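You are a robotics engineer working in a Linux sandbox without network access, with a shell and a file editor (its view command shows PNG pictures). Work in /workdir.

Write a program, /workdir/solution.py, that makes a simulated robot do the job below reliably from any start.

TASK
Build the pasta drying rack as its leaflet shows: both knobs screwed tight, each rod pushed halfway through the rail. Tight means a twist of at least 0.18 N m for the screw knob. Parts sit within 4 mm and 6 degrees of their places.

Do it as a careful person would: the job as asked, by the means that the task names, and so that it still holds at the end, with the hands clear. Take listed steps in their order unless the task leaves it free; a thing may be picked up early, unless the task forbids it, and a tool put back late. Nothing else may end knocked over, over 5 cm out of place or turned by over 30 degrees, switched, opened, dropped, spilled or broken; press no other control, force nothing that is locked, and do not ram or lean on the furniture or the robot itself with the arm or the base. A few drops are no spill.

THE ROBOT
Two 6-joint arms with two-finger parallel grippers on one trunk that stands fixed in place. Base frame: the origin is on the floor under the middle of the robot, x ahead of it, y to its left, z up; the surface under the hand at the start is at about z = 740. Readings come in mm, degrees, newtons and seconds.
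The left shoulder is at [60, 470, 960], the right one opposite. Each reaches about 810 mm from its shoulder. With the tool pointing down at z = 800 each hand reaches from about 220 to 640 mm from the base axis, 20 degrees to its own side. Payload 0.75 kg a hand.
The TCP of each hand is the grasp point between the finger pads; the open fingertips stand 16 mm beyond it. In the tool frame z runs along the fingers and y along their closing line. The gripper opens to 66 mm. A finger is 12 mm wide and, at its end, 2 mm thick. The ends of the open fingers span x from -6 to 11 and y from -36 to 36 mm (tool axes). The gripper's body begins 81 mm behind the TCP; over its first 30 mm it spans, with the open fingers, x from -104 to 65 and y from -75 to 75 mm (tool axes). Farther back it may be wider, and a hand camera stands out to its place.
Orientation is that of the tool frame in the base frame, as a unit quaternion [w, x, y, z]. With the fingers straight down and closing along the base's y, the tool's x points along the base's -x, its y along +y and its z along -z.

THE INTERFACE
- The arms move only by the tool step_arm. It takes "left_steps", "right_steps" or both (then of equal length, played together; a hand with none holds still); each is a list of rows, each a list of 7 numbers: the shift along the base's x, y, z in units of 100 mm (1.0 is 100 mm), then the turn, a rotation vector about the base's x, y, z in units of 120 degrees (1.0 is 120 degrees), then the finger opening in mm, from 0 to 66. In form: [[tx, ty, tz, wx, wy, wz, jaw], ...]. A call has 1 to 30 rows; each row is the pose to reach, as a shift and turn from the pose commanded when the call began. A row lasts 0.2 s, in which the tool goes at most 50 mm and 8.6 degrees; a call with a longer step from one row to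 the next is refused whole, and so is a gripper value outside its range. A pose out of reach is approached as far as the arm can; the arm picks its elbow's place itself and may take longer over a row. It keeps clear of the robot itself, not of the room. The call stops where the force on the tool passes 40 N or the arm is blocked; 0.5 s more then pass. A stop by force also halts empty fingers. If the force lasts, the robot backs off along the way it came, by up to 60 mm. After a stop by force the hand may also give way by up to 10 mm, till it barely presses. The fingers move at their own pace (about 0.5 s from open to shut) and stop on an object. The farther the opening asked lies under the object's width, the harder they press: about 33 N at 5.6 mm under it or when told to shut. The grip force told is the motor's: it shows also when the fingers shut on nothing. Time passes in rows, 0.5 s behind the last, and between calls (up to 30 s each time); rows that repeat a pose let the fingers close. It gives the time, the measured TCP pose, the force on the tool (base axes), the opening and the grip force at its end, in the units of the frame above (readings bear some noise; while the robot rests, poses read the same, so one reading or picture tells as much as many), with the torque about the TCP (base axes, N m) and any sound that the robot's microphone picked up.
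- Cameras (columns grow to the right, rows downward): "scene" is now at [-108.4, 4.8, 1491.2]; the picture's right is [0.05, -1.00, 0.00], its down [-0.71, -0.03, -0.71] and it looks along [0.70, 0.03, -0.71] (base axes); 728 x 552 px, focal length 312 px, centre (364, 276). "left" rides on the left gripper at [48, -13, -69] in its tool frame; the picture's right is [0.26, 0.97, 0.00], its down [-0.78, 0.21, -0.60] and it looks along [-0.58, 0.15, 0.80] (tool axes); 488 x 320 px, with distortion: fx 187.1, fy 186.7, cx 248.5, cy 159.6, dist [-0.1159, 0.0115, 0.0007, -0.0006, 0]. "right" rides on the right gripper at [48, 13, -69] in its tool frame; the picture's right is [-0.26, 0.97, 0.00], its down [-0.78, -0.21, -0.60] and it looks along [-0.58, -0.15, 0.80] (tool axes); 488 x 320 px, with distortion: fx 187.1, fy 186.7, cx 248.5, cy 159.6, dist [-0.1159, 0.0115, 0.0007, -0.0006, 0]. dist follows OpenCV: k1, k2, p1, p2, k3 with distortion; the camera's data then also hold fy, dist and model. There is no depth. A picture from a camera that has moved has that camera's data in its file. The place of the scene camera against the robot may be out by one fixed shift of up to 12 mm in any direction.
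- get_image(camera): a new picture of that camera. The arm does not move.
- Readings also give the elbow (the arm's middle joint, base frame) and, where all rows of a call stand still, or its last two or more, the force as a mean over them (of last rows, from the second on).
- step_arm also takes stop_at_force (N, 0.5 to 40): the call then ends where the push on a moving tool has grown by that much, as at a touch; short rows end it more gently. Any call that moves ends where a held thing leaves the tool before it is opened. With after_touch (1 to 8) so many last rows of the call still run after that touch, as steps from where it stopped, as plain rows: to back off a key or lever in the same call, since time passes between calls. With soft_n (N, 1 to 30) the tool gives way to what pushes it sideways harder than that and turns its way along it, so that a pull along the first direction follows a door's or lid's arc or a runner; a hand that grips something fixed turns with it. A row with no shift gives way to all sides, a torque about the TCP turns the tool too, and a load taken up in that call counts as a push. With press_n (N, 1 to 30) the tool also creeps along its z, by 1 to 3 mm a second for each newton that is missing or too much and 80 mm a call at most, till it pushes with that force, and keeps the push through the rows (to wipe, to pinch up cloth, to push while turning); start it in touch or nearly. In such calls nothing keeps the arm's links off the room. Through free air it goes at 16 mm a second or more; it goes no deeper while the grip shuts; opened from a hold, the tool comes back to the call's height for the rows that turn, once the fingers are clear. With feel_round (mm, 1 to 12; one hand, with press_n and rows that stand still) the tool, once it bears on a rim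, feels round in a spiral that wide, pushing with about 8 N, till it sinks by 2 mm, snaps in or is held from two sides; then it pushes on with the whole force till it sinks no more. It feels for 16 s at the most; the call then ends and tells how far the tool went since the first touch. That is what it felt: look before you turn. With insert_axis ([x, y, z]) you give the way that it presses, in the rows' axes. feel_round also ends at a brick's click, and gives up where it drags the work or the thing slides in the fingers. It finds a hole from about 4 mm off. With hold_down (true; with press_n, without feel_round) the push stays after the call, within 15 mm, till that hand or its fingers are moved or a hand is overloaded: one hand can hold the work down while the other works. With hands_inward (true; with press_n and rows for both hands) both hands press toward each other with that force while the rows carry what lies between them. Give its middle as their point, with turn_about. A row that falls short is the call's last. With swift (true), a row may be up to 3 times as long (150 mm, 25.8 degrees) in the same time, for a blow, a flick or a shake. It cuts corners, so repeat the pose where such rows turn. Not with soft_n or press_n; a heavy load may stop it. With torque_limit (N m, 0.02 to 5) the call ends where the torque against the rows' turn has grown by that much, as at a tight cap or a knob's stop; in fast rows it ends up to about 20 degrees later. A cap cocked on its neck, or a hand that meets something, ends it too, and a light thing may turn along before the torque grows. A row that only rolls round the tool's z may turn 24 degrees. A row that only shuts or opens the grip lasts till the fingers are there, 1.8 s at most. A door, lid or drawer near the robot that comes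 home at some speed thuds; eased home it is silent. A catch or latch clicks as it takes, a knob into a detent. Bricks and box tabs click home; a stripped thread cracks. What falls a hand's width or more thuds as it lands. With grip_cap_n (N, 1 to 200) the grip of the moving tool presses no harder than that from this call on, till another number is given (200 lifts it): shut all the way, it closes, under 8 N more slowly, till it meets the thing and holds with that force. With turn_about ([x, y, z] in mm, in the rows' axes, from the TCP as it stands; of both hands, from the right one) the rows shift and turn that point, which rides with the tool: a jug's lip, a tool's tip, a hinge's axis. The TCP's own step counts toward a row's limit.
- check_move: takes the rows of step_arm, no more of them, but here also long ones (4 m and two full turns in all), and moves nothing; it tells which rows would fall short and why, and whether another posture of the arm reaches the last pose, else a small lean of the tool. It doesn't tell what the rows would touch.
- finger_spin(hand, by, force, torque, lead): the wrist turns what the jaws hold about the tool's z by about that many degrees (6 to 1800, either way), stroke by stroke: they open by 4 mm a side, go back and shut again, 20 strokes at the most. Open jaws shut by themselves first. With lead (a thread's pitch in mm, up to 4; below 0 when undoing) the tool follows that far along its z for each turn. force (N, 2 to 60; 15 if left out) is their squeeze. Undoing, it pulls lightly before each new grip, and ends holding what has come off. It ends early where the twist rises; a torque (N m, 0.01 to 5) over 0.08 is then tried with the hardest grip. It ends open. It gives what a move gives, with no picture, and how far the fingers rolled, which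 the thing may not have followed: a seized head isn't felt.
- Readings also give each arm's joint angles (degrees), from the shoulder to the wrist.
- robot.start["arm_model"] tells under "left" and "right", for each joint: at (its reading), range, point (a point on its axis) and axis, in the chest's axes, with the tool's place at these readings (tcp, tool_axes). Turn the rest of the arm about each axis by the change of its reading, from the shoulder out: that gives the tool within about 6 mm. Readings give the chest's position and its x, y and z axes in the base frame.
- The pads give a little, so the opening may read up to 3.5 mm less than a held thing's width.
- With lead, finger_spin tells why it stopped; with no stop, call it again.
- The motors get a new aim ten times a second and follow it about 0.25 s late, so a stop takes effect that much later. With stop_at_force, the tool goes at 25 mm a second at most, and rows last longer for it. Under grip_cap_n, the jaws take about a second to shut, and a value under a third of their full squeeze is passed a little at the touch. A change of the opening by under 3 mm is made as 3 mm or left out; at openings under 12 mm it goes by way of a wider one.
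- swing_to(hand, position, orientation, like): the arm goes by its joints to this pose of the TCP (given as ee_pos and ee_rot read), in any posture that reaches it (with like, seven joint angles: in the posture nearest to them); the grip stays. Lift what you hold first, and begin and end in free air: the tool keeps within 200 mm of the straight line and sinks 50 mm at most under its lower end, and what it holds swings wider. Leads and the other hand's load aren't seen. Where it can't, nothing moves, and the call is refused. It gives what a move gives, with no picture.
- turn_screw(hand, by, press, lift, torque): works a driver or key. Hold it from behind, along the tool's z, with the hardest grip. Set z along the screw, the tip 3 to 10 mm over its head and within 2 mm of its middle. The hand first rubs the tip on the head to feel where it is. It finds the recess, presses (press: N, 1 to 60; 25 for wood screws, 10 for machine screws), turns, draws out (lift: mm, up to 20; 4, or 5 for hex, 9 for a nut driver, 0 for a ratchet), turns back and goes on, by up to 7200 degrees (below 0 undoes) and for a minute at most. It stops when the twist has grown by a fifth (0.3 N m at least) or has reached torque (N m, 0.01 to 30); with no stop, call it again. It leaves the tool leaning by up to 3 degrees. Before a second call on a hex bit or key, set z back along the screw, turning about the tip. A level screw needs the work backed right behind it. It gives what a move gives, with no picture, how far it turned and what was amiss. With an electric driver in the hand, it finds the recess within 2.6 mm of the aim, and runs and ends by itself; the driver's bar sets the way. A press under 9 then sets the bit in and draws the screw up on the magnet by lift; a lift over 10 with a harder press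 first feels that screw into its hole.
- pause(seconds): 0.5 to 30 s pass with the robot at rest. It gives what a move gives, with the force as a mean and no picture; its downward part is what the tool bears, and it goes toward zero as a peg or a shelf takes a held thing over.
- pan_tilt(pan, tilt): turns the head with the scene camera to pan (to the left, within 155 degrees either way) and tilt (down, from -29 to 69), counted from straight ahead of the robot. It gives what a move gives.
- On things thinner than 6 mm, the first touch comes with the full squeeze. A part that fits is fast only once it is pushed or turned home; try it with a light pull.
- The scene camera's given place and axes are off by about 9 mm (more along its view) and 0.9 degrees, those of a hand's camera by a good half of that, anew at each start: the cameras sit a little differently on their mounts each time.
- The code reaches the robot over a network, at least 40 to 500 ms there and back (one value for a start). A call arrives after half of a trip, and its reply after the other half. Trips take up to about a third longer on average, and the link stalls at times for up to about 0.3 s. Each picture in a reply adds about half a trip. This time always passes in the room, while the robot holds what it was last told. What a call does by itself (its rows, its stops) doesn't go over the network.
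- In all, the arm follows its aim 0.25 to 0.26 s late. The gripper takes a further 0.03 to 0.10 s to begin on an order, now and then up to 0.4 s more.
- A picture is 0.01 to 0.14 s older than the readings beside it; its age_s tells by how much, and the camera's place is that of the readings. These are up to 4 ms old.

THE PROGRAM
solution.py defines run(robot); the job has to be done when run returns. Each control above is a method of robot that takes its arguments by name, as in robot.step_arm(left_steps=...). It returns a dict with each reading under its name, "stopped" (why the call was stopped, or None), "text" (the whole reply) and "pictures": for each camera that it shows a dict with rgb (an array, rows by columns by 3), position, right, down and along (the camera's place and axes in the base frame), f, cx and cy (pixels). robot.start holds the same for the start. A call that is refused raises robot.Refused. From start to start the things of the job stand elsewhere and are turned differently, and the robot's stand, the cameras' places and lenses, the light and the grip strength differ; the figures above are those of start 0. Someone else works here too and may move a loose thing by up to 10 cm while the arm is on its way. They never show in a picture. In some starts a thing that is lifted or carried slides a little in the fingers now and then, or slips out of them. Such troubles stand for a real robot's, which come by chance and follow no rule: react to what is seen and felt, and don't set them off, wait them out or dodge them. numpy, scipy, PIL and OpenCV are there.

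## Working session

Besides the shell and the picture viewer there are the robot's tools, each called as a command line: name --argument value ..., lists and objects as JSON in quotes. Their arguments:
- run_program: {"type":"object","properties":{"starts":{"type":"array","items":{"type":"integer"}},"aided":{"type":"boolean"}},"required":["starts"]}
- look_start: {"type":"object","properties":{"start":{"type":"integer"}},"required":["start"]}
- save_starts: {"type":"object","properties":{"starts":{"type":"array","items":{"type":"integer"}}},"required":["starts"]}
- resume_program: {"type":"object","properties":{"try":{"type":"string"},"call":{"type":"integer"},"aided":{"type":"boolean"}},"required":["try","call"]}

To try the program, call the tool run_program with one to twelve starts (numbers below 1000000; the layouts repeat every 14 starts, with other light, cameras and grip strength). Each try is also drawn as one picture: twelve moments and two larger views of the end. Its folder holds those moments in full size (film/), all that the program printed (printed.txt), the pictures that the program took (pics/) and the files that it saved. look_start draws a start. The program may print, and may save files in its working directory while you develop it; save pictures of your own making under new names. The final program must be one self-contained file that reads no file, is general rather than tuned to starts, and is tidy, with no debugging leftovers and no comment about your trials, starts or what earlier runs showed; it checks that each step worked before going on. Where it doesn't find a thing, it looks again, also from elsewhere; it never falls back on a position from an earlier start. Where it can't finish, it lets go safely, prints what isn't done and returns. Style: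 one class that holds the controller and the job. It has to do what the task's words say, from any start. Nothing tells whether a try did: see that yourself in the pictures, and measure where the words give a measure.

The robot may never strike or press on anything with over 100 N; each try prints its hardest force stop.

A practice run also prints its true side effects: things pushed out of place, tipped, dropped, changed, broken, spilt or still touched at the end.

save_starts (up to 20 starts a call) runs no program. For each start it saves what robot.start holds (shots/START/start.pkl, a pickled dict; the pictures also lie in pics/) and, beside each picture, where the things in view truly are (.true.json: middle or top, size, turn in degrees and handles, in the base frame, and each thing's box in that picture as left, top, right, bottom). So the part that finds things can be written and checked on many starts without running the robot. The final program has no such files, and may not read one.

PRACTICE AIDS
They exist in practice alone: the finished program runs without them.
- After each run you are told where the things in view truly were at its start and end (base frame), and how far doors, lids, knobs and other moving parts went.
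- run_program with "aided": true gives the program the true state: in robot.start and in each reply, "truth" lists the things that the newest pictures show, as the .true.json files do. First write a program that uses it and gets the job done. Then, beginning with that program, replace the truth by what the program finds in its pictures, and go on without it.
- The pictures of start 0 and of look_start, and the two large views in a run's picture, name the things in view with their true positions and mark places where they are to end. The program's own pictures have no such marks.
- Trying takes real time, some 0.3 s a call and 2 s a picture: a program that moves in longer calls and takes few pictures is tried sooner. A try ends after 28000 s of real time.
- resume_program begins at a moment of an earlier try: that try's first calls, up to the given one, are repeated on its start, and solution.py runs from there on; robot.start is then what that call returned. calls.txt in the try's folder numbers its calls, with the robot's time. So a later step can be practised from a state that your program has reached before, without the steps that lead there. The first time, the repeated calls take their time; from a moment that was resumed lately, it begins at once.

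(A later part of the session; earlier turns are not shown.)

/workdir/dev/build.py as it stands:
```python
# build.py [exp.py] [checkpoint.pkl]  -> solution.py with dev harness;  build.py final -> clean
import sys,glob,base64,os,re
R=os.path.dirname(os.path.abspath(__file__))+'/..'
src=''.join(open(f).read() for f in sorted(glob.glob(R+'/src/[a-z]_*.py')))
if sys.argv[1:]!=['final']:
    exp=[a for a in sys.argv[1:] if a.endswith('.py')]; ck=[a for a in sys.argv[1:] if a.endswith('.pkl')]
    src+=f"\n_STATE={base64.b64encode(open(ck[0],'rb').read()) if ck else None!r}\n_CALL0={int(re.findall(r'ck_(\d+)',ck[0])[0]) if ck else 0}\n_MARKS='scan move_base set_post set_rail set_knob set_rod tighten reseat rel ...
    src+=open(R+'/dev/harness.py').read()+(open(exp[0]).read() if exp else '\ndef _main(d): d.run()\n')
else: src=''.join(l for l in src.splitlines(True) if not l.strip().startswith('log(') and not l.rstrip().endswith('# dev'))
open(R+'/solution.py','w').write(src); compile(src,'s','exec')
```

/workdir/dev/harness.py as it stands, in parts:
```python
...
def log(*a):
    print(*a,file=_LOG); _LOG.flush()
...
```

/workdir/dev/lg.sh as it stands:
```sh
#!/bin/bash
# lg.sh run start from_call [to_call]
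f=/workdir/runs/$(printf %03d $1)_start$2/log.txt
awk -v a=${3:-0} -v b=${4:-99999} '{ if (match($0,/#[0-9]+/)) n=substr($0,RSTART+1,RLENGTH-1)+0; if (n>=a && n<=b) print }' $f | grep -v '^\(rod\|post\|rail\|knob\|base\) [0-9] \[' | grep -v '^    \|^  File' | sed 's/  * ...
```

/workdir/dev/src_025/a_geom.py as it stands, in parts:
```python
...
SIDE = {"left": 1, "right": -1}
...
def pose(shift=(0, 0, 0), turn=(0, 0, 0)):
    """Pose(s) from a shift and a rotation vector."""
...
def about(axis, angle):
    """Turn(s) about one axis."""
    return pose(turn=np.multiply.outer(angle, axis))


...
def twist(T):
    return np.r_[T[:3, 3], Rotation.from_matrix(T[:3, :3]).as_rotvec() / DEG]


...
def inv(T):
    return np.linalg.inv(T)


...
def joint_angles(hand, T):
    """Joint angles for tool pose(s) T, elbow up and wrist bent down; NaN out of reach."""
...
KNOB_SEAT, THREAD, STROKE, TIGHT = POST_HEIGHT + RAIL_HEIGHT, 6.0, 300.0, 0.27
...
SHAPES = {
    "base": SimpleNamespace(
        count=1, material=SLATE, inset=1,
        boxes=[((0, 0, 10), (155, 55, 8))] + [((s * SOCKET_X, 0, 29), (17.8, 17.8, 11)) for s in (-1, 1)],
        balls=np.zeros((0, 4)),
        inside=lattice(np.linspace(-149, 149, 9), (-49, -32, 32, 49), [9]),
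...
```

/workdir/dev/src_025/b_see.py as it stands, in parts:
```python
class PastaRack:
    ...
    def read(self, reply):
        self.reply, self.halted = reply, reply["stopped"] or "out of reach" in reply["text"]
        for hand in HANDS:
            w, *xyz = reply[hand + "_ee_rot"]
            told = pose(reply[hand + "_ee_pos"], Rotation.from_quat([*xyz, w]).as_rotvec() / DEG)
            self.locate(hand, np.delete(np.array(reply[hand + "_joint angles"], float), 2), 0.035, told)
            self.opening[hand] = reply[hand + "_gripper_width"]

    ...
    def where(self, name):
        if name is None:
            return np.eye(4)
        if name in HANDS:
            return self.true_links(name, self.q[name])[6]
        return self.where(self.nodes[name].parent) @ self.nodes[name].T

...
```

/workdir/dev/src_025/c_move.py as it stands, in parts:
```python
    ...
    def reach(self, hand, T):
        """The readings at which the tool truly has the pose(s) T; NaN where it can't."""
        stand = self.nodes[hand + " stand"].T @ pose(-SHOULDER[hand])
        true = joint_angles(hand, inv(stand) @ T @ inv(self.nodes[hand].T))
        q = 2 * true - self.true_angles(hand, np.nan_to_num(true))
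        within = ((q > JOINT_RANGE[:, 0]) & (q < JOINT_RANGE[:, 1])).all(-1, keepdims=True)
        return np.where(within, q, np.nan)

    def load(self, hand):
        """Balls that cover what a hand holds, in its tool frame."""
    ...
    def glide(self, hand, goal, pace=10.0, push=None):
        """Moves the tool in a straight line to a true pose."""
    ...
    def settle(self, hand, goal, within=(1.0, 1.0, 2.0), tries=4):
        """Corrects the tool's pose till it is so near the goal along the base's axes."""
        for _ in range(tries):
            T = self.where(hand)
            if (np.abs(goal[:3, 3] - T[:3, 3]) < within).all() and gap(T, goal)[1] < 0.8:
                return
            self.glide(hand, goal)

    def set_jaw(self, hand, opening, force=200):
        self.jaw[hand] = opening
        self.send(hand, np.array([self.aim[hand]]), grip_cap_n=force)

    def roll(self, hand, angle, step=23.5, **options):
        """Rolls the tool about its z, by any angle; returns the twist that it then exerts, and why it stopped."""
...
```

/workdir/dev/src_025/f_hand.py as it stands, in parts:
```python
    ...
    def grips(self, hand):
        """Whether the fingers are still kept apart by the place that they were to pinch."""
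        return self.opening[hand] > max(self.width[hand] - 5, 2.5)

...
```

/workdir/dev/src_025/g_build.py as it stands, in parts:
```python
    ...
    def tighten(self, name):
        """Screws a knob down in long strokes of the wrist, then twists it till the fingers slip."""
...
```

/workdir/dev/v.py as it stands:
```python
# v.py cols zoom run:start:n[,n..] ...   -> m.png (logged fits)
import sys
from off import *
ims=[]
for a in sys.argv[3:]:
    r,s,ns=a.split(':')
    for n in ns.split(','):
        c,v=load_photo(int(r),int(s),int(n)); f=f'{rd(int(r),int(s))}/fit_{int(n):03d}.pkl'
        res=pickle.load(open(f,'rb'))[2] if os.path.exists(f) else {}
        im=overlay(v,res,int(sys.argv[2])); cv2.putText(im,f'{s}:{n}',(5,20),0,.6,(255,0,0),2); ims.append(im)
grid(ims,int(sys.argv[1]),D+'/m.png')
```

```bash
cd /workdir && dev/lg.sh 25 128 345 385 | cut -c1-260; cd dev && python3 v.py 3 1.3 25:128:356,362,370,371,373,374
```

```text
 #345 look right dcam [-0.2 -0.2 0.3 -0.1 -0.1 -0] base1:148/149 rod1:63/76 rod2:59/88 rod3:37/56 rod4:41/62 rod6:25/36 rail1:63/63 post1:55/57 post2:51/52 knob1:32/46 knob2:48/59
 #346 drive right t=562.5 (3.9) at [359.9 -422.9 1177.4] err [-0.1 -1.4 -0.9] dq [-0.3 0 0.2 0 0 -0.1] F [5.8, 2.0, 4.7] w 66.1 
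== CHECKPOINT set_knob call 346 t=562.5
 #347 drive right t=568.4 (5.9) at [334.7 -242.9 821.5] err [0.6 0.2 0.1] dq [0.1 -0.2 0 -0.2 -0.3 0.6] F [-0.4, 0.6, 2.3] w 66.1 
 #348 look right dcam [-0.5 0.8 0.6 -0.1 0 -0.2] base1:40/50(1.5mm,0.1d) post1:15/16M(1.3mm,0.1d) post2:26/26(1.7mm,0.1d) knob2:52/64
 #349 drive right t=570.1 (1.7) at [302.2 -229.6 788.3] err [0.4 0.4 0.9] dq [0 -0.2 0.1 0 -0.1 0.1] F [3.2, 0.9, 2.0] w 52.1 
 #350 look right dcam [0 0.3 -0.2 0 0 -0] base1:31/34 knob2:47/66
 #351 drive right t=571.7 (1.6) at [291.5 -228.8 776.1] err [0.9 -1 -0] dq [-0.2 0 -0.1 -0.1 0.1 -0.4] F [2.1, 0.8, 2.0] w 52.1 
 #352 drive right t=573.1 (1.4) at [279.8 -224.8 764.4] err [0.2 0.4 -0.3] dq [0.1 0 0 0 -0.1 -0.2] F [2.6, 1.5, 1.8] w 52.1 
 #354 drive right t=576.1 (1.4) at [278.1 -223.9 780.5] err [-0.7 0.5 1.3] dq [0 -0.3 0.3 0.2 -0.1 -0.1] F [4.9, 3.1, -5.6] w 30.4 
 #355 drive right t=577.7 (1.6) at [277.4 -223.9 816] err [-0.7 0.1 0.6] dq [0.1 -0.1 0.1 0 0.1 -0.2] F [5.7, 3.8, -4.9] w 30.4 
 #356 look right dcam [0 0.3 -0.2 0 0 0.1] base1:33/43M(2.6mm,0.7d) post1:16/17(1.9mm,0.4d) knob2:38/68(1.4mm,2.4d)
 #357 drive right t=583.5 (5.8) at [362.3 143.1 993.8] err [-1.9 0.6 -3.2] dq [0.2 0.1 0.3 -0.3 -0.2 0.1] F [-5.3, -12.7, -1.5] w 30.4 
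 #358 look right dcam [0 0 0 0 0 0] knob2:37/63M(1.9mm,3.6d)
 #359 drive left t=589.9 (6.4) at [406.6 224.7 979.2] err [1.9 1.3 -0] dq [-0.2 0.3 -0.6 -0.2 0.3 0.1] F [-9.1, 2.8, -0.6] w 65.8 
 #360 drive right t=591.1 (1.2) at [362.9 142.3 984.5] err [-2.1 0.3 -0.8] dq [0.1 -0.1 0.4 0.2 -0.2 -0.2] F [-8.6, -12.9, -3.2] w 30.4 
 #361 look right dcam [0.3 0.1 0 0 0 0] rail1:17/19(2.6mm,0.8d) knob2:33/63M(2.2mm,3.6d)
 #362 look left dcam [0 0.2 0.5 0 -0.1 -0.1] base1:26/27 rail1:46/46 post2:54/56 knob2:23/47!
 #362 look left dcam [0 0 0 0 0 0] knob2:22/48!
 #364 drive left t=600.7 (9.6) at [270.3 181 978.5] err [0.6 1.1 -0.2] dq [-0.1 -0.1 -0.1 0.5 -0.1 -0.4] F [0.8, -0.4, 2.2] w 65.8 
 #365 look left dcam [0.2 0 0.4 0.1 0 0.1] base1:33/33 rail1:69/73 post1:49/52 post2:23/26 knob2:28/43M(3.8mm,1.0d)
 #367 drive left t=610.7 (10.0) at [370.5 223.2 985] err [0.2 2.1 -2.1] dq [-0.3 0.2 0.2 -0.2 0.1 -0.4] F [-7.8, 1.6, 0.0] w 65.8 
 #368 look left dcam [0 0.2 0.3 0.1 -0.1 0] base1:53/67 rail1:51/55 post2:64/65 knob2:28/59
 offset [-2.3 -5.2 20.2 -3.3 -3 1.9] sd [0.51, 0.32]
 #369 drive right t=612.6 (1.9) at [368.4 141.6 972.6] err [-0.7 0.3 -0.7] dq [0.1 0.1 -0.2 -0.4 0.3 0.4] F [7.8, 14.7, 0.8] w 30.4 
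 #370 look right dcam [0.3 0 0 0 0 0.1] rail1:19/19 knob2:30/57M(1.5mm,5.1d)
 #371 look left dcam [0 0.1 0 0 0 -0] base1:52/64 rail1:42/45 post2:63/65 knob2:23/62!
 #371 look left dcam [0 0 0 0 0 0] knob2:22/64!
 offset [-0.8 0.9 8.5 3.9 2.8 -0.7] sd [1.01, 0.46]
 #372 drive right t=615.3 (2.7) at [369.2 141.3 963.8] err [-0.1 -0.8 1.7] dq [0 -0.3 0.3 -0.1 -0.1 0.3] F [-7.3, -12.4, -0.4] w 30.4 
 #373 look right dcam [0.1 0.1 0 0 0 0] rail1:14/14 knob2:32/70!
 #373 look right dcam [0 0 0 0 0 -0] knob2:32/70!
 #374 look left dcam [0 0.2 0 0 0 0] base1:57/70 rail1:35/37 post2:62/65 knob2:10/52!
 #374 look left dcam [0 0 0 0 0 -0] knob2:18/71!
SETBACK the knob 2 has shifted in the fingers 
== CHECKPOINT recover call 374 t=615.3
 #377 drive left t=625.0 (7.5) at [367.5 412.9 1180.7] err [0.5 0.2 0.9] dq [0 -0.1 0 0 -0.3 0.3] F [1.0, -0.4, -1.9] w 65.8 
 #380 drive right t=628.7 (2.1) at [370 141.7 993.2] err [0.5 0.2 -0.9] dq [-0.1 0.3 -0.6 0 0.5 0.2] F [-1.2, -1.4, -5.0] w 30.4 
 #381 drive right t=633.3 (4.6) at [444.8 -283.7 809.7] err [-1.9 -0.3 -0.9] dq [0.1 -0.1 0.4 -0.1 -0.1 0.1] F [2.6, 1.7, 1.8] w 30.4 
 #382 look right dcam [-0.2 -0.1 0 0 -0.1 0.1] rail1:72/72 post1:55/55 knob2:27/61!
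 #383 drive right t=635.3 (2.0) at [446.2 -284.1 774.8] err [-0.3 -0.7 -0.8] dq [0 0.1 0 -0.2 0 0.2] F [-7.2, -3.5, 2.6] w 30.4 
 #384 drive right t=636.7 (1.4) at [447.5 -283.3 765.2] err [0.9 0.1 1.1] dq [-0.1 -0.1 0 0.1 0 0.2] F [-9.2, -1.6, 8.6] w 30.1 Traceback (most recent call last):
  File "/workdir/dev/v.py", line 10, in <module>
    im=overlay(v,res,int(sys.argv[2])); cv2.putText(im,f'{s}:{n}',(5,20),0,.6,(255,0,0),2); ims.append(im)
                     ~~~^^^^^^^^^^^^^
ValueError: invalid literal for int() with base 10: '1.3'
```

```bash
cd /workdir/dev && python3 v.py 2 2 25:128:356,361,362,371,373,374
```

```text
(no output)
```

View /workdir/dev/m.png

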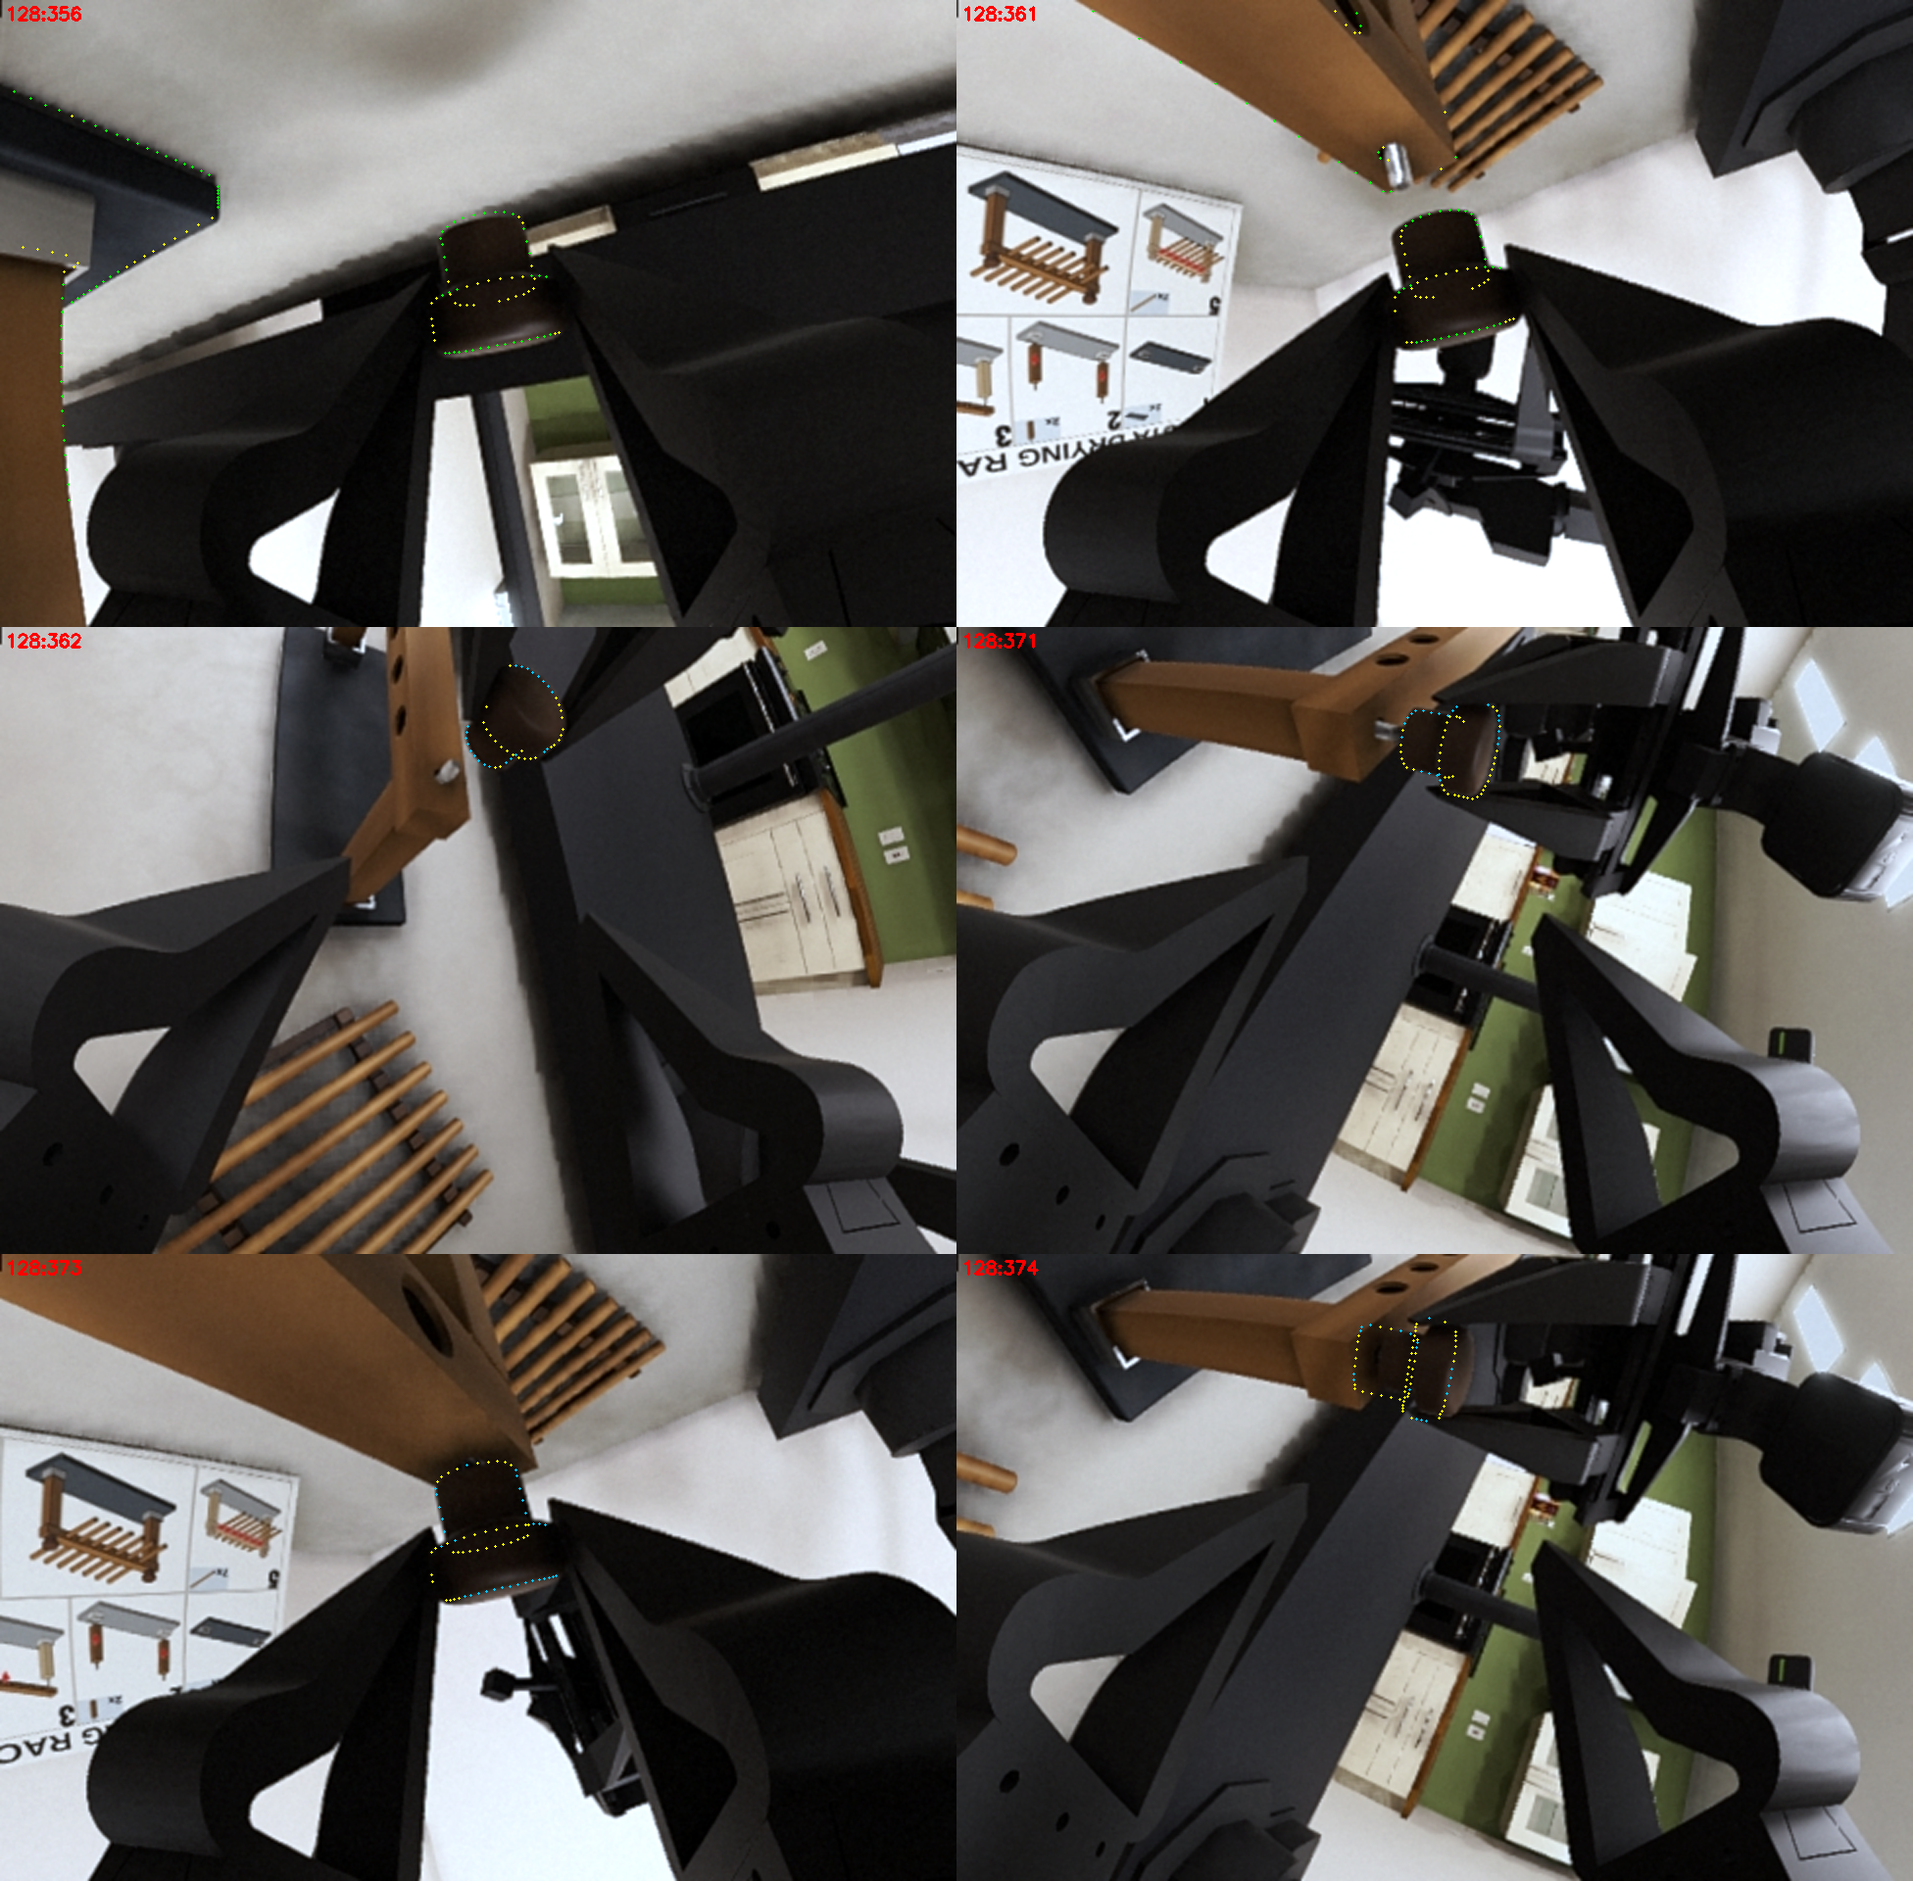

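```bash
cd /workdir && cat src/b_see.py
```

```text
class PastaRack:
    """The controller and the job."""

    def __init__(self, robot):
        self.robot = robot
        self.rng = np.random.default_rng(0)
        self.nodes, self.P = {}, np.zeros((0, 0))
        self.white, self.fixtures = {}, {"platform": PLATFORM, "mast": MAST}
        self.aim, self.jaw, self.width = {}, {hand: OPEN for hand in HANDS}, {}
        self.heading = {hand: np.ones(6, int) for hand in HANDS}
        self.trim = {hand: np.zeros((2, 6)) for hand in HANDS}
        self.barred, self.bumped = {hand: [] for hand in HANDS}, None
        self.seats, self.tight, self.suspects, self.bench, self.unrest = {}, set(), set(), pose(), 0
        self.q, self.opening, self.errors, self.visited = {}, {}, {}, {hand: [HOME] for hand in HANDS}
        for hand in HANDS:
            self.add(hand, hand + " stand", pose(), WOBBLE)
        self.read(robot.start)
        self.lens = {hand: lens_of(robot.start["pictures"][hand], tool_pose(hand, self.q[hand]), 1) for hand in HANDS}
        self.uncalibrate()

    # ------------------------------------------------------------ the filter

    def add(self, name, parent, T, sigma, kind=None):
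        """Enters a frame into the filter, or enters it anew, with fresh uncertainty."""
        if name in self.nodes:
            slot = self.nodes[name].slot
        else:
            slot = slice(len(self.P), len(self.P) + len(sigma))
            self.P = np.pad(self.P, (0, len(sigma)))
        self.P[slot], self.P[:, slot] = 0, 0
        self.P[slot, slot] = np.diag(np.square(sigma)) if np.ndim(sigma) == 1 else sigma
        self.nodes[name] = SimpleNamespace(parent=parent, T=T, slot=slot, kind=kind)
        return self.nodes[name]

    def uncalibrate(self):
        """Takes the arms and cameras to be as they are told, with all the errors that they may have."""
        self.lens.pop("scene", None)
        for hand in HANDS:
            self.add(hand + " stand", None, pose(SHOULDER[hand]), [5, 5, 5, 0.3, 0.3, 0.01])
            self.add(hand + " camera", hand, self.lens[hand].mount, [4, 4, 9, 0.5, 0.5, 0.5])
            self.errors[hand] = self.add(hand + " joints", None, None, JOINT_ERRORS)
            self.errors[hand].value = np.zeros(12)

    def read(self, reply):
        self.reply, self.halted = reply, reply["stopped"] or "out of reach" in reply["text"]
        for hand in HANDS:
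            w, *xyz = reply[hand + "_ee_rot"]
            told = pose(reply[hand + "_ee_pos"], Rotation.from_quat([*xyz, w]).as_rotvec() / DEG)
            self.locate(hand, np.delete(np.array(reply[hand + "_joint angles"], float), 2), 0.035, told)
            self.opening[hand] = reply[hand + "_gripper_width"]

    def locate(self, hand, q, sigma, told):
        """Takes in joint angles of some accuracy, refined by the tool's pose as it is told."""
        F = links(hand, q)
        weight = np.array([10, 10, 10, 15, 15, 15])
        J = adjoint(inv(F[6])) @ joint_twists(hand, F) * weight[:, None]
        q = q + np.linalg.solve(J.T @ J + np.eye(6) / sigma**2, J.T @ (twist(inv(F[6]) @ told) * weight))
        node, keep = self.nodes[hand], np.exp(-np.linalg.norm(q - self.q.get(hand, q)) / 80)
        node.T = nudge(keep * twist(node.T))
        self.P[node.slot] *= keep
        self.P[:, node.slot] *= keep
        self.P[node.slot, node.slot] += (1 - keep**2) * np.diag(np.square(WOBBLE))
        self.q[hand] = q

    def true_angles(self, hand, q):
        offset, give = self.errors[hand].value.reshape(2, 6)
        return q + offset + give * loads(hand, q)

    def true_links(self, hand, q):
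        stand = self.nodes[hand + " stand"].T @ pose(-SHOULDER[hand])
        F = stand @ links(hand, self.true_angles(hand, q))
        F[..., 6, :, :] = F[..., 6, :, :] @ self.nodes[hand].T
        return F

    def where(self, name):
        if name is None:
            return np.eye(4)
        if name in HANDS:
            return self.true_links(name, self.q[name])[6]
        return self.where(self.nodes[name].parent) @ self.nodes[name].T

    def sensitivity(self, name):
        """How a frame moves, as a twist in the base frame, with each entry of the state."""
        if name is None:
            return np.zeros((6, len(self.P)))
        node = self.nodes[name]
        G = self.sensitivity(node.parent)
        G[:, node.slot] += adjoint(self.where(name))
        if name in HANDS:
            J = joint_twists(name, self.true_links(name, self.q[name]))
            G[:, self.errors[name].slot] = np.hstack([J, J * loads(name, self.q[name])])
        return G

    def relative(self, name, viewer):
        """A frame's pose in another one, and how that pose moves with the state."""
        T = self.where(name)
        G = adjoint(inv(T)) @ (self.sensitivity(name) - self.sensitivity(viewer))
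        return inv(self.where(viewer)) @ T, G

    def doubt(self, name, viewer):
        G = self.relative(name, viewer)[1]
        return G @ self.P @ G.T

    def fuse(self, name, viewer, measured, information, gradient):
        """Iterated Kalman update with a measurement of one frame's pose in another."""
        total = np.zeros(len(self.P))
        for _ in range(3):
            T, G = self.relative(name, viewer)
            gain = self.P @ G.T @ inv(np.eye(6) + information @ G @ self.P @ G.T)
            step = gain @ (gradient + information @ (G @ total - twist(inv(measured) @ T))) - total
            total += step
            for node in self.nodes.values():
                if node.T is None:
                    node.value += step[node.slot]
                else:
                    node.T = node.T @ nudge(step[node.slot])
        self.P -= gain @ information @ G @ self.P
        self.P = (self.P + self.P.T) / 2

    # ------------------------------------------------------------ seeing

    def parts(self, kind=None):
        return [n for n, node in self.nodes.items() if node.kind and kind in (None, node.kind)]

    def loose(self, kind=None):
        return [n for n in self.parts(kind) if self.nodes[n].parent is None]

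    def mounted(self, kind=None):
        return [n for n in self.parts(kind) if self.nodes[n].parent not in (None, *HANDS)]

    def boxes(self, names, grow=0.0):
        return [(T @ pose(centre), np.add(half, grow)) for n in names for T in [self.where(n)]
                for centre, half in SHAPES[self.nodes[n].kind].boxes]

    def balls(self, hand, q=None, opening=None, load=None):
        """Balls that cover an arm at joint angles q, and those of its load (in the tool frame)."""
        F = self.true_links(hand, self.q[hand] if q is None else q)
        tool = hand_balls(hand, self.opening[hand] if opening is None else opening)
        groups = [(1, np.vstack([chain(0 * X, 300 * Z, 50, 35, 6), [*UPPER_ARM, 50]])), (2, chain(0 * X, 250 * X, 50, 42, 6)),
                  (6, tool if load is None else np.vstack([tool, load]))]
        centres = np.concatenate([carry(F[..., k, :, :], b[:, :3]) for k, b in groups], -2)
        radii = np.concatenate([b[:, 3] for _, b in groups])
        return np.concatenate([centres, np.broadcast_to(radii[:, None], centres[..., :1].shape)], -1)

    def photo(self, camera):
        """A picture, white-balanced on the bare table."""
        picture = self.robot.get_image(camera=camera)["pictures"][camera]
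        if camera in HANDS:
            self.locate(camera, self.q[camera], 0.3, camera_pose(picture) @ inv(self.lens[camera].mount))
        elif camera not in self.lens:
            self.lens[camera] = lens_of(picture, pose(), 3)
            self.add(camera + " camera", None, self.lens[camera].mount, [8, 8, 16, 0.8, 0.8, 0.8])
        self.add("shot", camera + " camera", pose(), SHOT)
        view = SimpleNamespace(camera=camera, lens=self.lens[camera])
        self.refresh(view)
        table = lattice(np.arange(240, 760, 15), np.arange(-400, 500, 15), [TABLE])
        table = carry(inv(view.T), table[~hidden(table, view.T[:3, 3], self.boxes(self.parts(), 10), view.balls)])
        u, v = project(view.lens, table[in_picture(view.lens, table)]).astype(int).T
        if len(u) > 60 or camera not in self.white:
            colours = picture["rgb"][v, u].astype(np.float32)
            self.white[camera] = np.median(colours[colours.sum(1) >= np.median(colours.sum(1))], 0)
        view.image = picture["rgb"] / self.white[camera]
        return view

    def refresh(self, view):
        """Notes where the camera, the arms and the base are for the newest picture."""
        view.T, view.balls = self.where("shot"), np.vstack([self.balls(h) for h in HANDS])
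        view.base = self.where("base 1") if "base 1" in self.parts() else None
        view.doubt = self.doubt("shot", None if view.base is None else "base 1")

    def align(self, views):
        """Shifts earlier pictures by what has been learnt about the base's place since."""
        for view in views:
            if view.base is not None:
                shift = self.where("base 1") @ inv(view.base)
                view.T, view.base, view.balls[:, :3] = shift @ view.T, shift @ view.base, carry(shift, view.balls[:, :3])

    def surroundings(self, but=None):
        """The boxes of the parts, and of the wooden ones, against which wood shows no edge."""
        names = [n for n in self.parts() if n != but]
        return self.boxes(names, 1.5), self.boxes([n for n in names if SHAPES[self.nodes[n].kind].material == WOOD], 0.5)

    def contour(self, view, kind, T, surroundings):
        """The visible outline of a part at pose T, and how its pixels move outward with that pose."""
        shape, seen_from = SHAPES[kind], inv(view.T) @ T
        rows = np.vstack([shape.outline, shape.outline[shape.outline[:, 14] == 0]])
        centre, tangent, face1, face2 = rows[:, :12].reshape(-1, 4, 3).transpose(1, 0, 2)
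        sight = unit(inv(seen_from)[:3, 3] - centre)
        out = unit(np.cross(tangent, sight))
        out[len(shape.outline):] *= -1
        flat = rows[:, 14] == 1
        out[flat] = face2[flat]
        keep = np.minimum((out * face1).sum(1), (out * face2).sum(1)) >= 0
        facing = np.array([(sight * face1).sum(1), (sight * face2).sum(1)])
        keep &= (np.abs(facing).max(0) > 0.1) | ~face1.any(1)
        # Seen at a grazing angle, the slate mirrors the table.
        keep &= (facing.max(0) > 0.25) | (rows[:, 13] != SLATE)
        keep[flat] = facing[0, flat] > 0.25
        points = centre + rows[:, 12:13] * out
        keep &= in_picture(view.lens, carry(seen_from, points))
        own = [(T @ pose(c), np.subtract(half, shape.inset)) for c, half in shape.boxes]
        eye, spots, (solid, wooden) = view.T[:3, 3], carry(T, points[keep]), surroundings
        backed = hidden(spots, 11 * spots - 10 * eye, wooden, view.balls[:0]) & (rows[keep, 13] <= SLATE)
        keep[keep] = ~hidden(spots, eye, solid + own, view.balls) & ~backed
        points, tangent, out = points[keep], tangent[keep], out[keep]
        uv, ahead, beside = (project(view.lens, carry(seen_from, points + d))
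                             for d in (0, 0.1 * tangent, 0.1 * out))
        normal = unit((ahead - uv)[:, ::-1] * [1, -1])
        normal *= np.sign((normal * (beside - uv)).sum(1))[:, None]
        weight = np.minimum(1, 10 * np.linalg.norm(ahead - uv, axis=1))
        moved = project(view.lens, carry(seen_from @ nudge(0.01 * np.eye(6)), points))
        return uv, normal, rows[keep, 13].astype(int), weight, ((moved - uv) * normal).sum(-1).T / 0.01

    @staticmethod
    def temper(view, information, count):
        """A factor that allows for the likeness of neighbouring points' errors, and for the outline's."""
        return inv((1 + count / 50) * view.lens.noise**2 * np.eye(6) + information @ np.diag(np.square(MODEL_ERROR)))

    def fit(self, view, kind, start, doubt, surroundings, x=np.zeros(6), limit=30):
        """Fits a part's outline to a picture, given a pose with this covariance and a first guess."""
        prior, reach, spread = inv(doubt + 1e-6 * np.eye(6)), None, 0
        for _ in range(6):
            T = start @ nudge(x)
            uv, normal, material, weight, J = self.contour(view, kind, T, surroundings)
            if len(uv) < 8:
                return SimpleNamespace(T=start, shown=0, matched=0, share=0, wrong=0, score=0, spread=spread, shift=0)
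            first = reach is None
            if first:
                spread = np.sqrt(((J @ doubt) * J).sum(1).max())
                reach = np.clip(3 * spread, 3, limit)
            found, polarity = edge_candidates(view.image, uv, normal, material, int(reach))
            d = np.zeros(8)
            if first:
                guesses = self.rng.multivariate_normal(np.zeros(6), doubt, int(50 * reach), method="eigh")
                guesses *= min(1, reach / spread / 2.5)
                guesses[0] = 0
                miss = np.abs((guesses @ J.T)[..., None] - found).min(-1)
                score = np.exp(-miss**2 / (0.03 * reach**2 + 1)) @ weight
                d[:6] = guesses[(score - 0.1 * ((guesses @ prior) * guesses).sum(1)).argmax()]
            for k in range(7):
                pick = np.abs(found - (J @ d[:6])[:, None]).argmin(1)[:, None]
                K = np.c_[J, np.ones(len(J)), np.take_along_axis(polarity, pick, 1)]
                offset = np.take_along_axis(found, pick, 1)[:, 0]
                miss = offset - K @ d
                w = np.clip(1 - (miss / max(1.3, 0.45 * reach * 0.8**k))**2, 0, 1)**2 * weight / 0.4**2
                A, b = K.T @ (w[:, None] * K) + np.diag([0] * 6 + [16, 10]), K.T @ (w * offset)
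                d = np.linalg.solve(A + np.pad(prior, (0, 2)), b - np.r_[prior @ x, 0, 0])
            x = x + d[:6]
            if reach <= 3 and not first:
                break
            reach = max(3, reach / 2.5)
        good = np.abs(offset - K @ d) < 1
        across = (J @ d[:6])[:, None, None] + np.array([[-2.0], [2.0]])
        inner, outer = sample(view.image, uv[:, None] + across * normal[:, None]).transpose(1, 0, 2)
        wrong = (~good & (material == SHAPES[kind].material) & ~looks_like(SHAPES[kind].material, inner)
                 & (np.linalg.norm(inner - outer, axis=1) < 0.3 * outer.mean(1)) & (inner.mean(1) > 0.3))
        # The edges' brightness bias is eliminated.
        bias = A[:6, 6:] @ inv(A[6:, 6:])
        A, b = A[:6, :6] - bias @ A[6:, :6], b[:6] - bias @ b[6:]
        temper = self.temper(view, A, good.sum())
        shown = max((good | (material == SHAPES[kind].material)).sum(), 1)
        return SimpleNamespace(T=start @ nudge(x), about=T, information=temper @ A, gradient=temper @ b,
                               shown=shown, matched=good.sum(), share=good.sum() / shown, wrong=wrong.sum() / shown,
                               score=good.sum() - wrong.sum() - 0.5 * x @ prior @ x, spread=spread, shift=np.abs(J @ x).max(),
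                               uv=uv, good=good, miss=offset - K @ d, bad=wrong, material=material,  # dev
                               surprise=np.sqrt(x @ prior @ x))

    def track(self, view, names, play):
        """Updates the filter with these parts' outlines in the newest picture.

        For some parts, play holds the covariance of a shift that they may have made, along with
        all that is mounted on them.
        """
        results, shifts = {}, np.zeros_like(self.P)
        for name, covariance in play.items():
            shifts[self.nodes[name].slot, self.nodes[name].slot] = covariance
        for name in names:
            G = self.relative(name, "shot")[1]
            still, doubt = G @ self.P @ G.T, G @ (self.P + shifts) @ G.T
            given = (view, self.nodes[name].kind, self.where(name), doubt, self.surroundings(name))
            fit = self.fit(*given)
            for guess in self.rng.multivariate_normal(np.zeros(6), doubt, int(min(2 * fit.spread, 30)), method="eigh"):
                if fit.share < 0.8 or fit.wrong > 0.04:
                    fit = max(fit, self.fit(*given, guess, 12), key=lambda f: f.score)
            fit.seen = (fit.matched >= 10 + fit.shift / 2 and fit.share > min(0.35 + 0.03 * fit.shift, 0.65)
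                        and fit.wrong < 0.12 and fit.surprise < 7)
            if fit.seen:
                pull = fit.gradient + fit.information @ twist(inv(self.where(name)) @ fit.about)
                stayed, moved = (pull @ S @ np.linalg.solve(M, pull) - np.linalg.slogdet(M)[1]
                                 for S in (still, doubt) for M in [np.eye(6) + fit.information @ S])
                fit.moved = moved > stayed + 3
                if fit.moved:
                    made = shifts * G.any(0)
                    self.P, shifts = self.P + made, shifts - made
                self.fuse(name, "shot", inv(view.T) @ fit.about, fit.information, fit.gradient)
                self.refresh(view)
            results[name] = fit
        return results

    def look(self, camera, names=None, play={}):
        view = self.photo(camera)
        if self.mounted():
            slides = {n: np.diag([9, 0.04, 0.04, 0, 0.2, 0.2]) for n in self.mounted("rod")}
            play = {"base 1": self.resting(self.where("base 1"), 2, spin=1), **slides, **play}
        view.fits = self.track(view, self.parts() if names is None else names, play)
        return view

    def evidence(self, view, material, known):
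        """For each pixel, how much it speaks for a part of this material that isn't known yet."""
        eye = view.T[:3, 3]
        far = eye + 2000 * rays(view.lens) @ view.T[:3, :3].T

        def covered(boxes, balls):
            mask = np.concatenate([hidden(chunk, eye, boxes, balls) for chunk in np.array_split(far, 20)])
            mask = mask.reshape(view.lens.size[::-1] // 2).astype(np.uint8)
            return cv2.resize(mask, tuple(view.lens.size), interpolation=cv2.INTER_NEAREST) > 0

        alike = [n for n in known if SHAPES[self.nodes[n].kind].material != SLATE]
        dark = [] if material == WOOD else [box for n, box in self.fixtures.items() if n.startswith(("platform", "rest"))]
        value = np.where(looks_like(BARE, view.image), -1.5, -0.3)
        value[covered(self.boxes(known, 2), view.balls[:0])] = 0
        value[looks_like(material, view.image)] = 1
        value[covered(self.boxes(alike, 3) + dark, view.balls)] = 0
        return cv2.GaussianBlur(value, (0, 0), 0.7)

    def search(self, kind, views, count, lie):
        """Poses of up to so many parts of a kind, lying in this way, that these pictures show and the filter lacks."""
        shape, known = SHAPES[kind], self.parts()
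        maps = [self.evidence(view, shape.material, known) for view in views]

        def support(points):
            total = 0
            for view, value in zip(views, maps):
                local = carry(inv(view.T), points.reshape(-1, 3))
                uv = np.clip(project(view.lens, local).round().astype(int), 0, view.lens.size - 1)
                total = total + value[uv[:, 1], uv[:, 0]] * in_picture(view.lens, local, 0)
            return total.reshape(points.shape[:-1])

        spots = lattice(np.arange(190, 820, 3), np.arange(-600, 700, 3), [TABLE])
        spots = spots[np.argsort(-support(spots + carry(lie, shape.inside).mean(0)))[:2500]]
        x = np.c_[np.repeat(spots, 12, 0), self.rng.uniform(-180, 180, 12 * len(spots))]
        for spread in (3, 2, 1, 1):
            guesses = pose(x[:, :3], x[:, 3:] * Z) @ lie
            score = support(carry(guesses, shape.inside)).mean(1)
            cell = np.round(np.c_[x[:, :2] / 12, x[:, 3] % 180 / 20])
            order = np.argsort(-score)
            best = order[np.sort(np.unique(cell[order], axis=0, return_index=True)[1])[:300]]
            x = np.vstack([x[best], np.repeat(x[best], 20, 0)
                           + spread * self.rng.normal(size=(20 * len(best), 4)) * [1, 1, 0, 1.5]])

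        def overlap(A, B, within):
            a, b = carry(A, shape.inside), carry(B, shape.inside)
            return (np.linalg.norm(a[:, None] - b, axis=-1).min(1) < within).mean()

        tried, fitted, sure, around = [], [], [], self.surroundings()
        for T in guesses[best[score[best] > 0.3]]:
            if any(overlap(T, other, 8) > 0.4 for other in tried) or any(overlap(T, other, 12) for other in sure):
                continue
            if len(tried) == 6 + 3 * count or len(sure) == count:
                break
            tried.append(T)
            for view in views + views:
                fit = self.fit(view, kind, T, self.resting(T, 2.5), around)
                T = fit.T if fit.share > 0.45 else T
            fits = [self.fit(view, kind, T, self.resting(T, 2.5) + self.leeway(view, T), around) for view in views]
            share, wrong = self.tally(fits)
            if share > 0.7 and wrong < (0.12 if kind == "base" else 0.06):
                fitted.append((sum(1.5 * f.matched - 0.5 * f.shown for f in fits), T))
                sure += [T] * int(share > 0.8 and wrong < 0.02)
        found = []
        for _, T in sorted(fitted, key=lambda g: -g[0]):
            if len(found) < count and not any(overlap(T, other, 12) for other in found):
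                found.append(T)
        return found

    @staticmethod
    def tally(fits):
        """The share of an outline that the best two pictures bear out, and the share that all of them gainsay."""
        best = sorted(fits, key=lambda f: f.matched / (f.shown + 15))[-2:]
        return (sum(f.matched for f in best) / (sum(f.shown for f in best) + 10),
                sum(f.wrong * f.shown for f in fits) / (sum(f.shown for f in fits) + 1))

    @staticmethod
    def leeway(view, T):
        """Covariance of the pose T in a picture whose camera has not been fixed by the base."""
        A = adjoint(inv(T) @ view.T)
        return A @ view.doubt @ A.T * (view.base is None)

    @staticmethod
    def resting(T, sigma, level=0.05, spin=None):
        """Covariance, in its own frame, of a part that lies on the table at about this pose."""
        turn = np.kron(np.eye(2), T[:3, :3].T)
        return turn @ np.diag(np.square([sigma, sigma, level, level, level, spin or sigma])) @ turn.T
```

```bash
cd /workdir && ls runs/025_start128 | grep -v -E "^(ph_|fit_|ck_)" ; cat runs/025_start128/printed.txt | tail -30; sed -n 228,300p runs/025_start128/calls.txt | cut -c1-200; cat dev/resume.py; cat dev/e11.py; cd dev; python3 -c "
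import pickle
d=pickle.load(open('../runs/025_start128/ph_345.pkl','rb')); print(d['truth'])"
```

```text
calls.txt
film
film.png
log.txt
moves.pkl
pics
printed.txt
solution.py
Setback: the knob 2 is not where it was
Setback: the knob 2 has shifted in the fingers
The rack is built.
real 1926 cpu 129
228 357.9 s step_arm
229 358.0 s get_image
230 358.3 s get_image
231 362.4 s step_arm
232 369.0 s step_arm
233 375.2 s step_arm
234 375.3 s get_image
235 376.8 s step_arm
236 378.4 s step_arm
237 379.9 s step_arm
238 383.2 s step_arm
239 384.4 s step_arm
240 387.6 s step_arm
241 388.7 s step_arm
242 389.7 s step_arm
243 392.9 s step_arm
244 393.9 s step_arm
245 397.2 s step_arm
246 398.3 s step_arm
247 399.3 s step_arm
248 402.7 s step_arm
249 404.6 s step_arm
250 407.8 s step_arm
251 408.9 s step_arm
252 410.4 s step_arm
253 413.6 s step_arm
254 414.6 s step_arm
255 417.8 s step_arm
256 418.9 s step_arm
257 420.4 s step_arm
258 423.7 s step_arm
259 425.1 s step_arm
260 428.3 s step_arm
261 429.4 s step_arm
262 430.4 s step_arm
263 431.9 s step_arm
264 435.3 s step_arm
265 436.3 s step_arm
266 439.5 s step_arm
267 440.5 s step_arm
268 441.6 s step_arm
269 442.7 s step_arm
270 443.7 s step_arm
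271 444.8 s step_arm
272 448.0 s step_arm
273 449.4 s step_arm
274 452.9 s step_arm
275 453.9 s step_arm
276 455.7 s step_arm
277 457.9 s step_arm
278 458.8 s swing_to
279 459.8 s step_arm
280 461.6 s step_arm
281 462.6 s step_arm
282 463.7 s step_arm
283 464.7 s step_arm
284 466.2 s step_arm
285 467.4 s step_arm
286 468.7 s step_arm
287 469.9 s step_arm
288 471.0 s step_arm
289 472.9 s step_arm
290 474.1 s step_arm
291 475.4 s step_arm
292 476.4 s step_arm
293 477.4 s step_arm
294 478.5 s step_arm
295 480.2 s step_arm
296 481.5 s step_arm
297 482.7 s step_arm
298 483.9 s step_arm
299 484.9 s step_arm
300 485.9 s step_arm
def _main(d): d.work(lambda: None)

def _main(d):
    r=np.random.default_rng(int(abs(d.reply['left_ee_pos'][0]*1000+d.reply['right_ee_pos'][1]*10)))
    todo={'rod':int(r.integers(1,4)), str(r.choice(['knob','knob','post','rail'])):1}; tilt=r.random()<0.6
    log('FORCED',todo,tilt)
    def fetch(s,plan):
        PastaRack.fetch(s,plan); kind=plan.name.split()[0]; todo[kind]=todo.get(kind,0)-1
        if todo[kind]==0:
            if kind=='knob' and tilt: s.glide(plan.hand,s.where(plan.hand)@about(Y,25 if s.where(plan.hand)[2,0]>-.1 else -25))
            log('FORCED DROP',plan.name,twist(s.where(plan.name))); s.set_jaw(plan.hand,s.opening[plan.hand]+8); s.send(plan.hand,np.array([s.aim[plan.hand]]*3)); s.set_jaw(plan.hand,0); s.check_grip(plan.name,[plan.hand])
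    Dev.fetch=fetch
    d.run()
None
```

```bash
cd /workdir && grep -n -A3 "CHECKPOINT tighten knob 1" runs/025_start128/log.txt | cut -c1-160; cat > dev/e12.py <<'EOF'

def _main(s):
    global TIGHT
    TIGHT=0; name='knob 1'; hand=[]
    pinch=s.pinch
    def p(h,hold): hand.append(h); return pinch(h,hold)
    s.pinch=p
    s.tighten(name); hand=hand[-1]
    hold,host=SHAPES['knob'].holds[0],s.nodes[name].parent
    upright=hold.grips[hold.grips[:,2,2]<-0.999]
    goal=lambda grip,above=0: s.where(host)@pose((KNOB_SEAT+above)*Z)@grip
    wound=np.abs(s.reach(hand,goal(upright,40))[:,5]-SIDE[hand]*100); grip=upright[np.nan_to_num(wound,nan=999).argmin()]
    def lag(): return abs(joint_angles(hand,s.aim[hand])[5]-s.q[hand][5])
    def rest():
        s.read(s.robot.step_arm(**{hand+'_steps':[[0,0,0,0,0,0,s.jaw[hand]]]*5})); return -s.aim[hand][:3,2]@s.reply[hand+'_wrist_torque']
    s.glide(hand,goal(grip,20)); s.glide(hand,goal(grip),6)
    s.set_jaw(hand,44)
    log('FREE',[(round(s.roll(hand,12,4)[0],2),round(lag(),2),round(rest(),2)) for _ in range(4)]); log(s.reply['text'])
    s.roll(hand,-48)
    for above,spin in [(0,0),(0,40),(0,80),(-4,0),(-4,40),(-4,80),(-8,0),(-8,40),(-8,80),(3,0),(3,40),(0,0)]:
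        g=goal(grip@about(Z,spin),above)
        s.roll(hand,twist(inv(s.where(hand))@g)[5]+1e-3); s.settle(hand,g,(1,1,1),6)
        e=twist(inv(g)@s.where(hand)); pinch(hand,hold)
        log('TRY',above,spin,e,s.opening[hand],s.reply[hand+'_finger_force'],[(float(round(s.roll(hand,8,4)[0],2)),float(round(lag(),2)),float(round(rest(),2)),float(round(lag(),2)),s.opening[hand]) for _ in range(4)])
        s.set_jaw(hand,44)
    s.roll(hand,twist(inv(s.where(hand))@goal(grip))[5]+1e-3); s.settle(hand,goal(grip))
    for tq in (.2,.3,.45):
        s.read(s.robot.finger_spin(hand=hand,by=30,force=40,torque=tq,lead=1)); log(s.reply['text'])
EOF
python3 dev/build.py dev/e12.py runs/025_start128/ck_230.pkl
```

```text
242:== CHECKPOINT tighten knob 1 call 230 t=357.9
243- #231 drive left t=362.4 (4.5) at [ 367.3  413.8 1182. ] err [0.2 1.4 3. ] dq [-0.1  0.2 -0.7 -0.3  0.6 -0. ] F [0.4, -1.4, -4.6] w 65.8 
244- #233 drive right t=375.2 (12.8) at [ 341.7 -113.7 1001.5] err [-1.8 -0.9 -2.5] dq [0.  0.1 0.3 0.2 0.2 0.1] F [-0.6, 0.3, 1.2] w 52.1 
245- #234 look right dcam [0.1 0.2 0.  0.1 0.  0. ] base1:67/67 rail1:51/51 post1:26/30 post2:15/15 knob1:31/50
```

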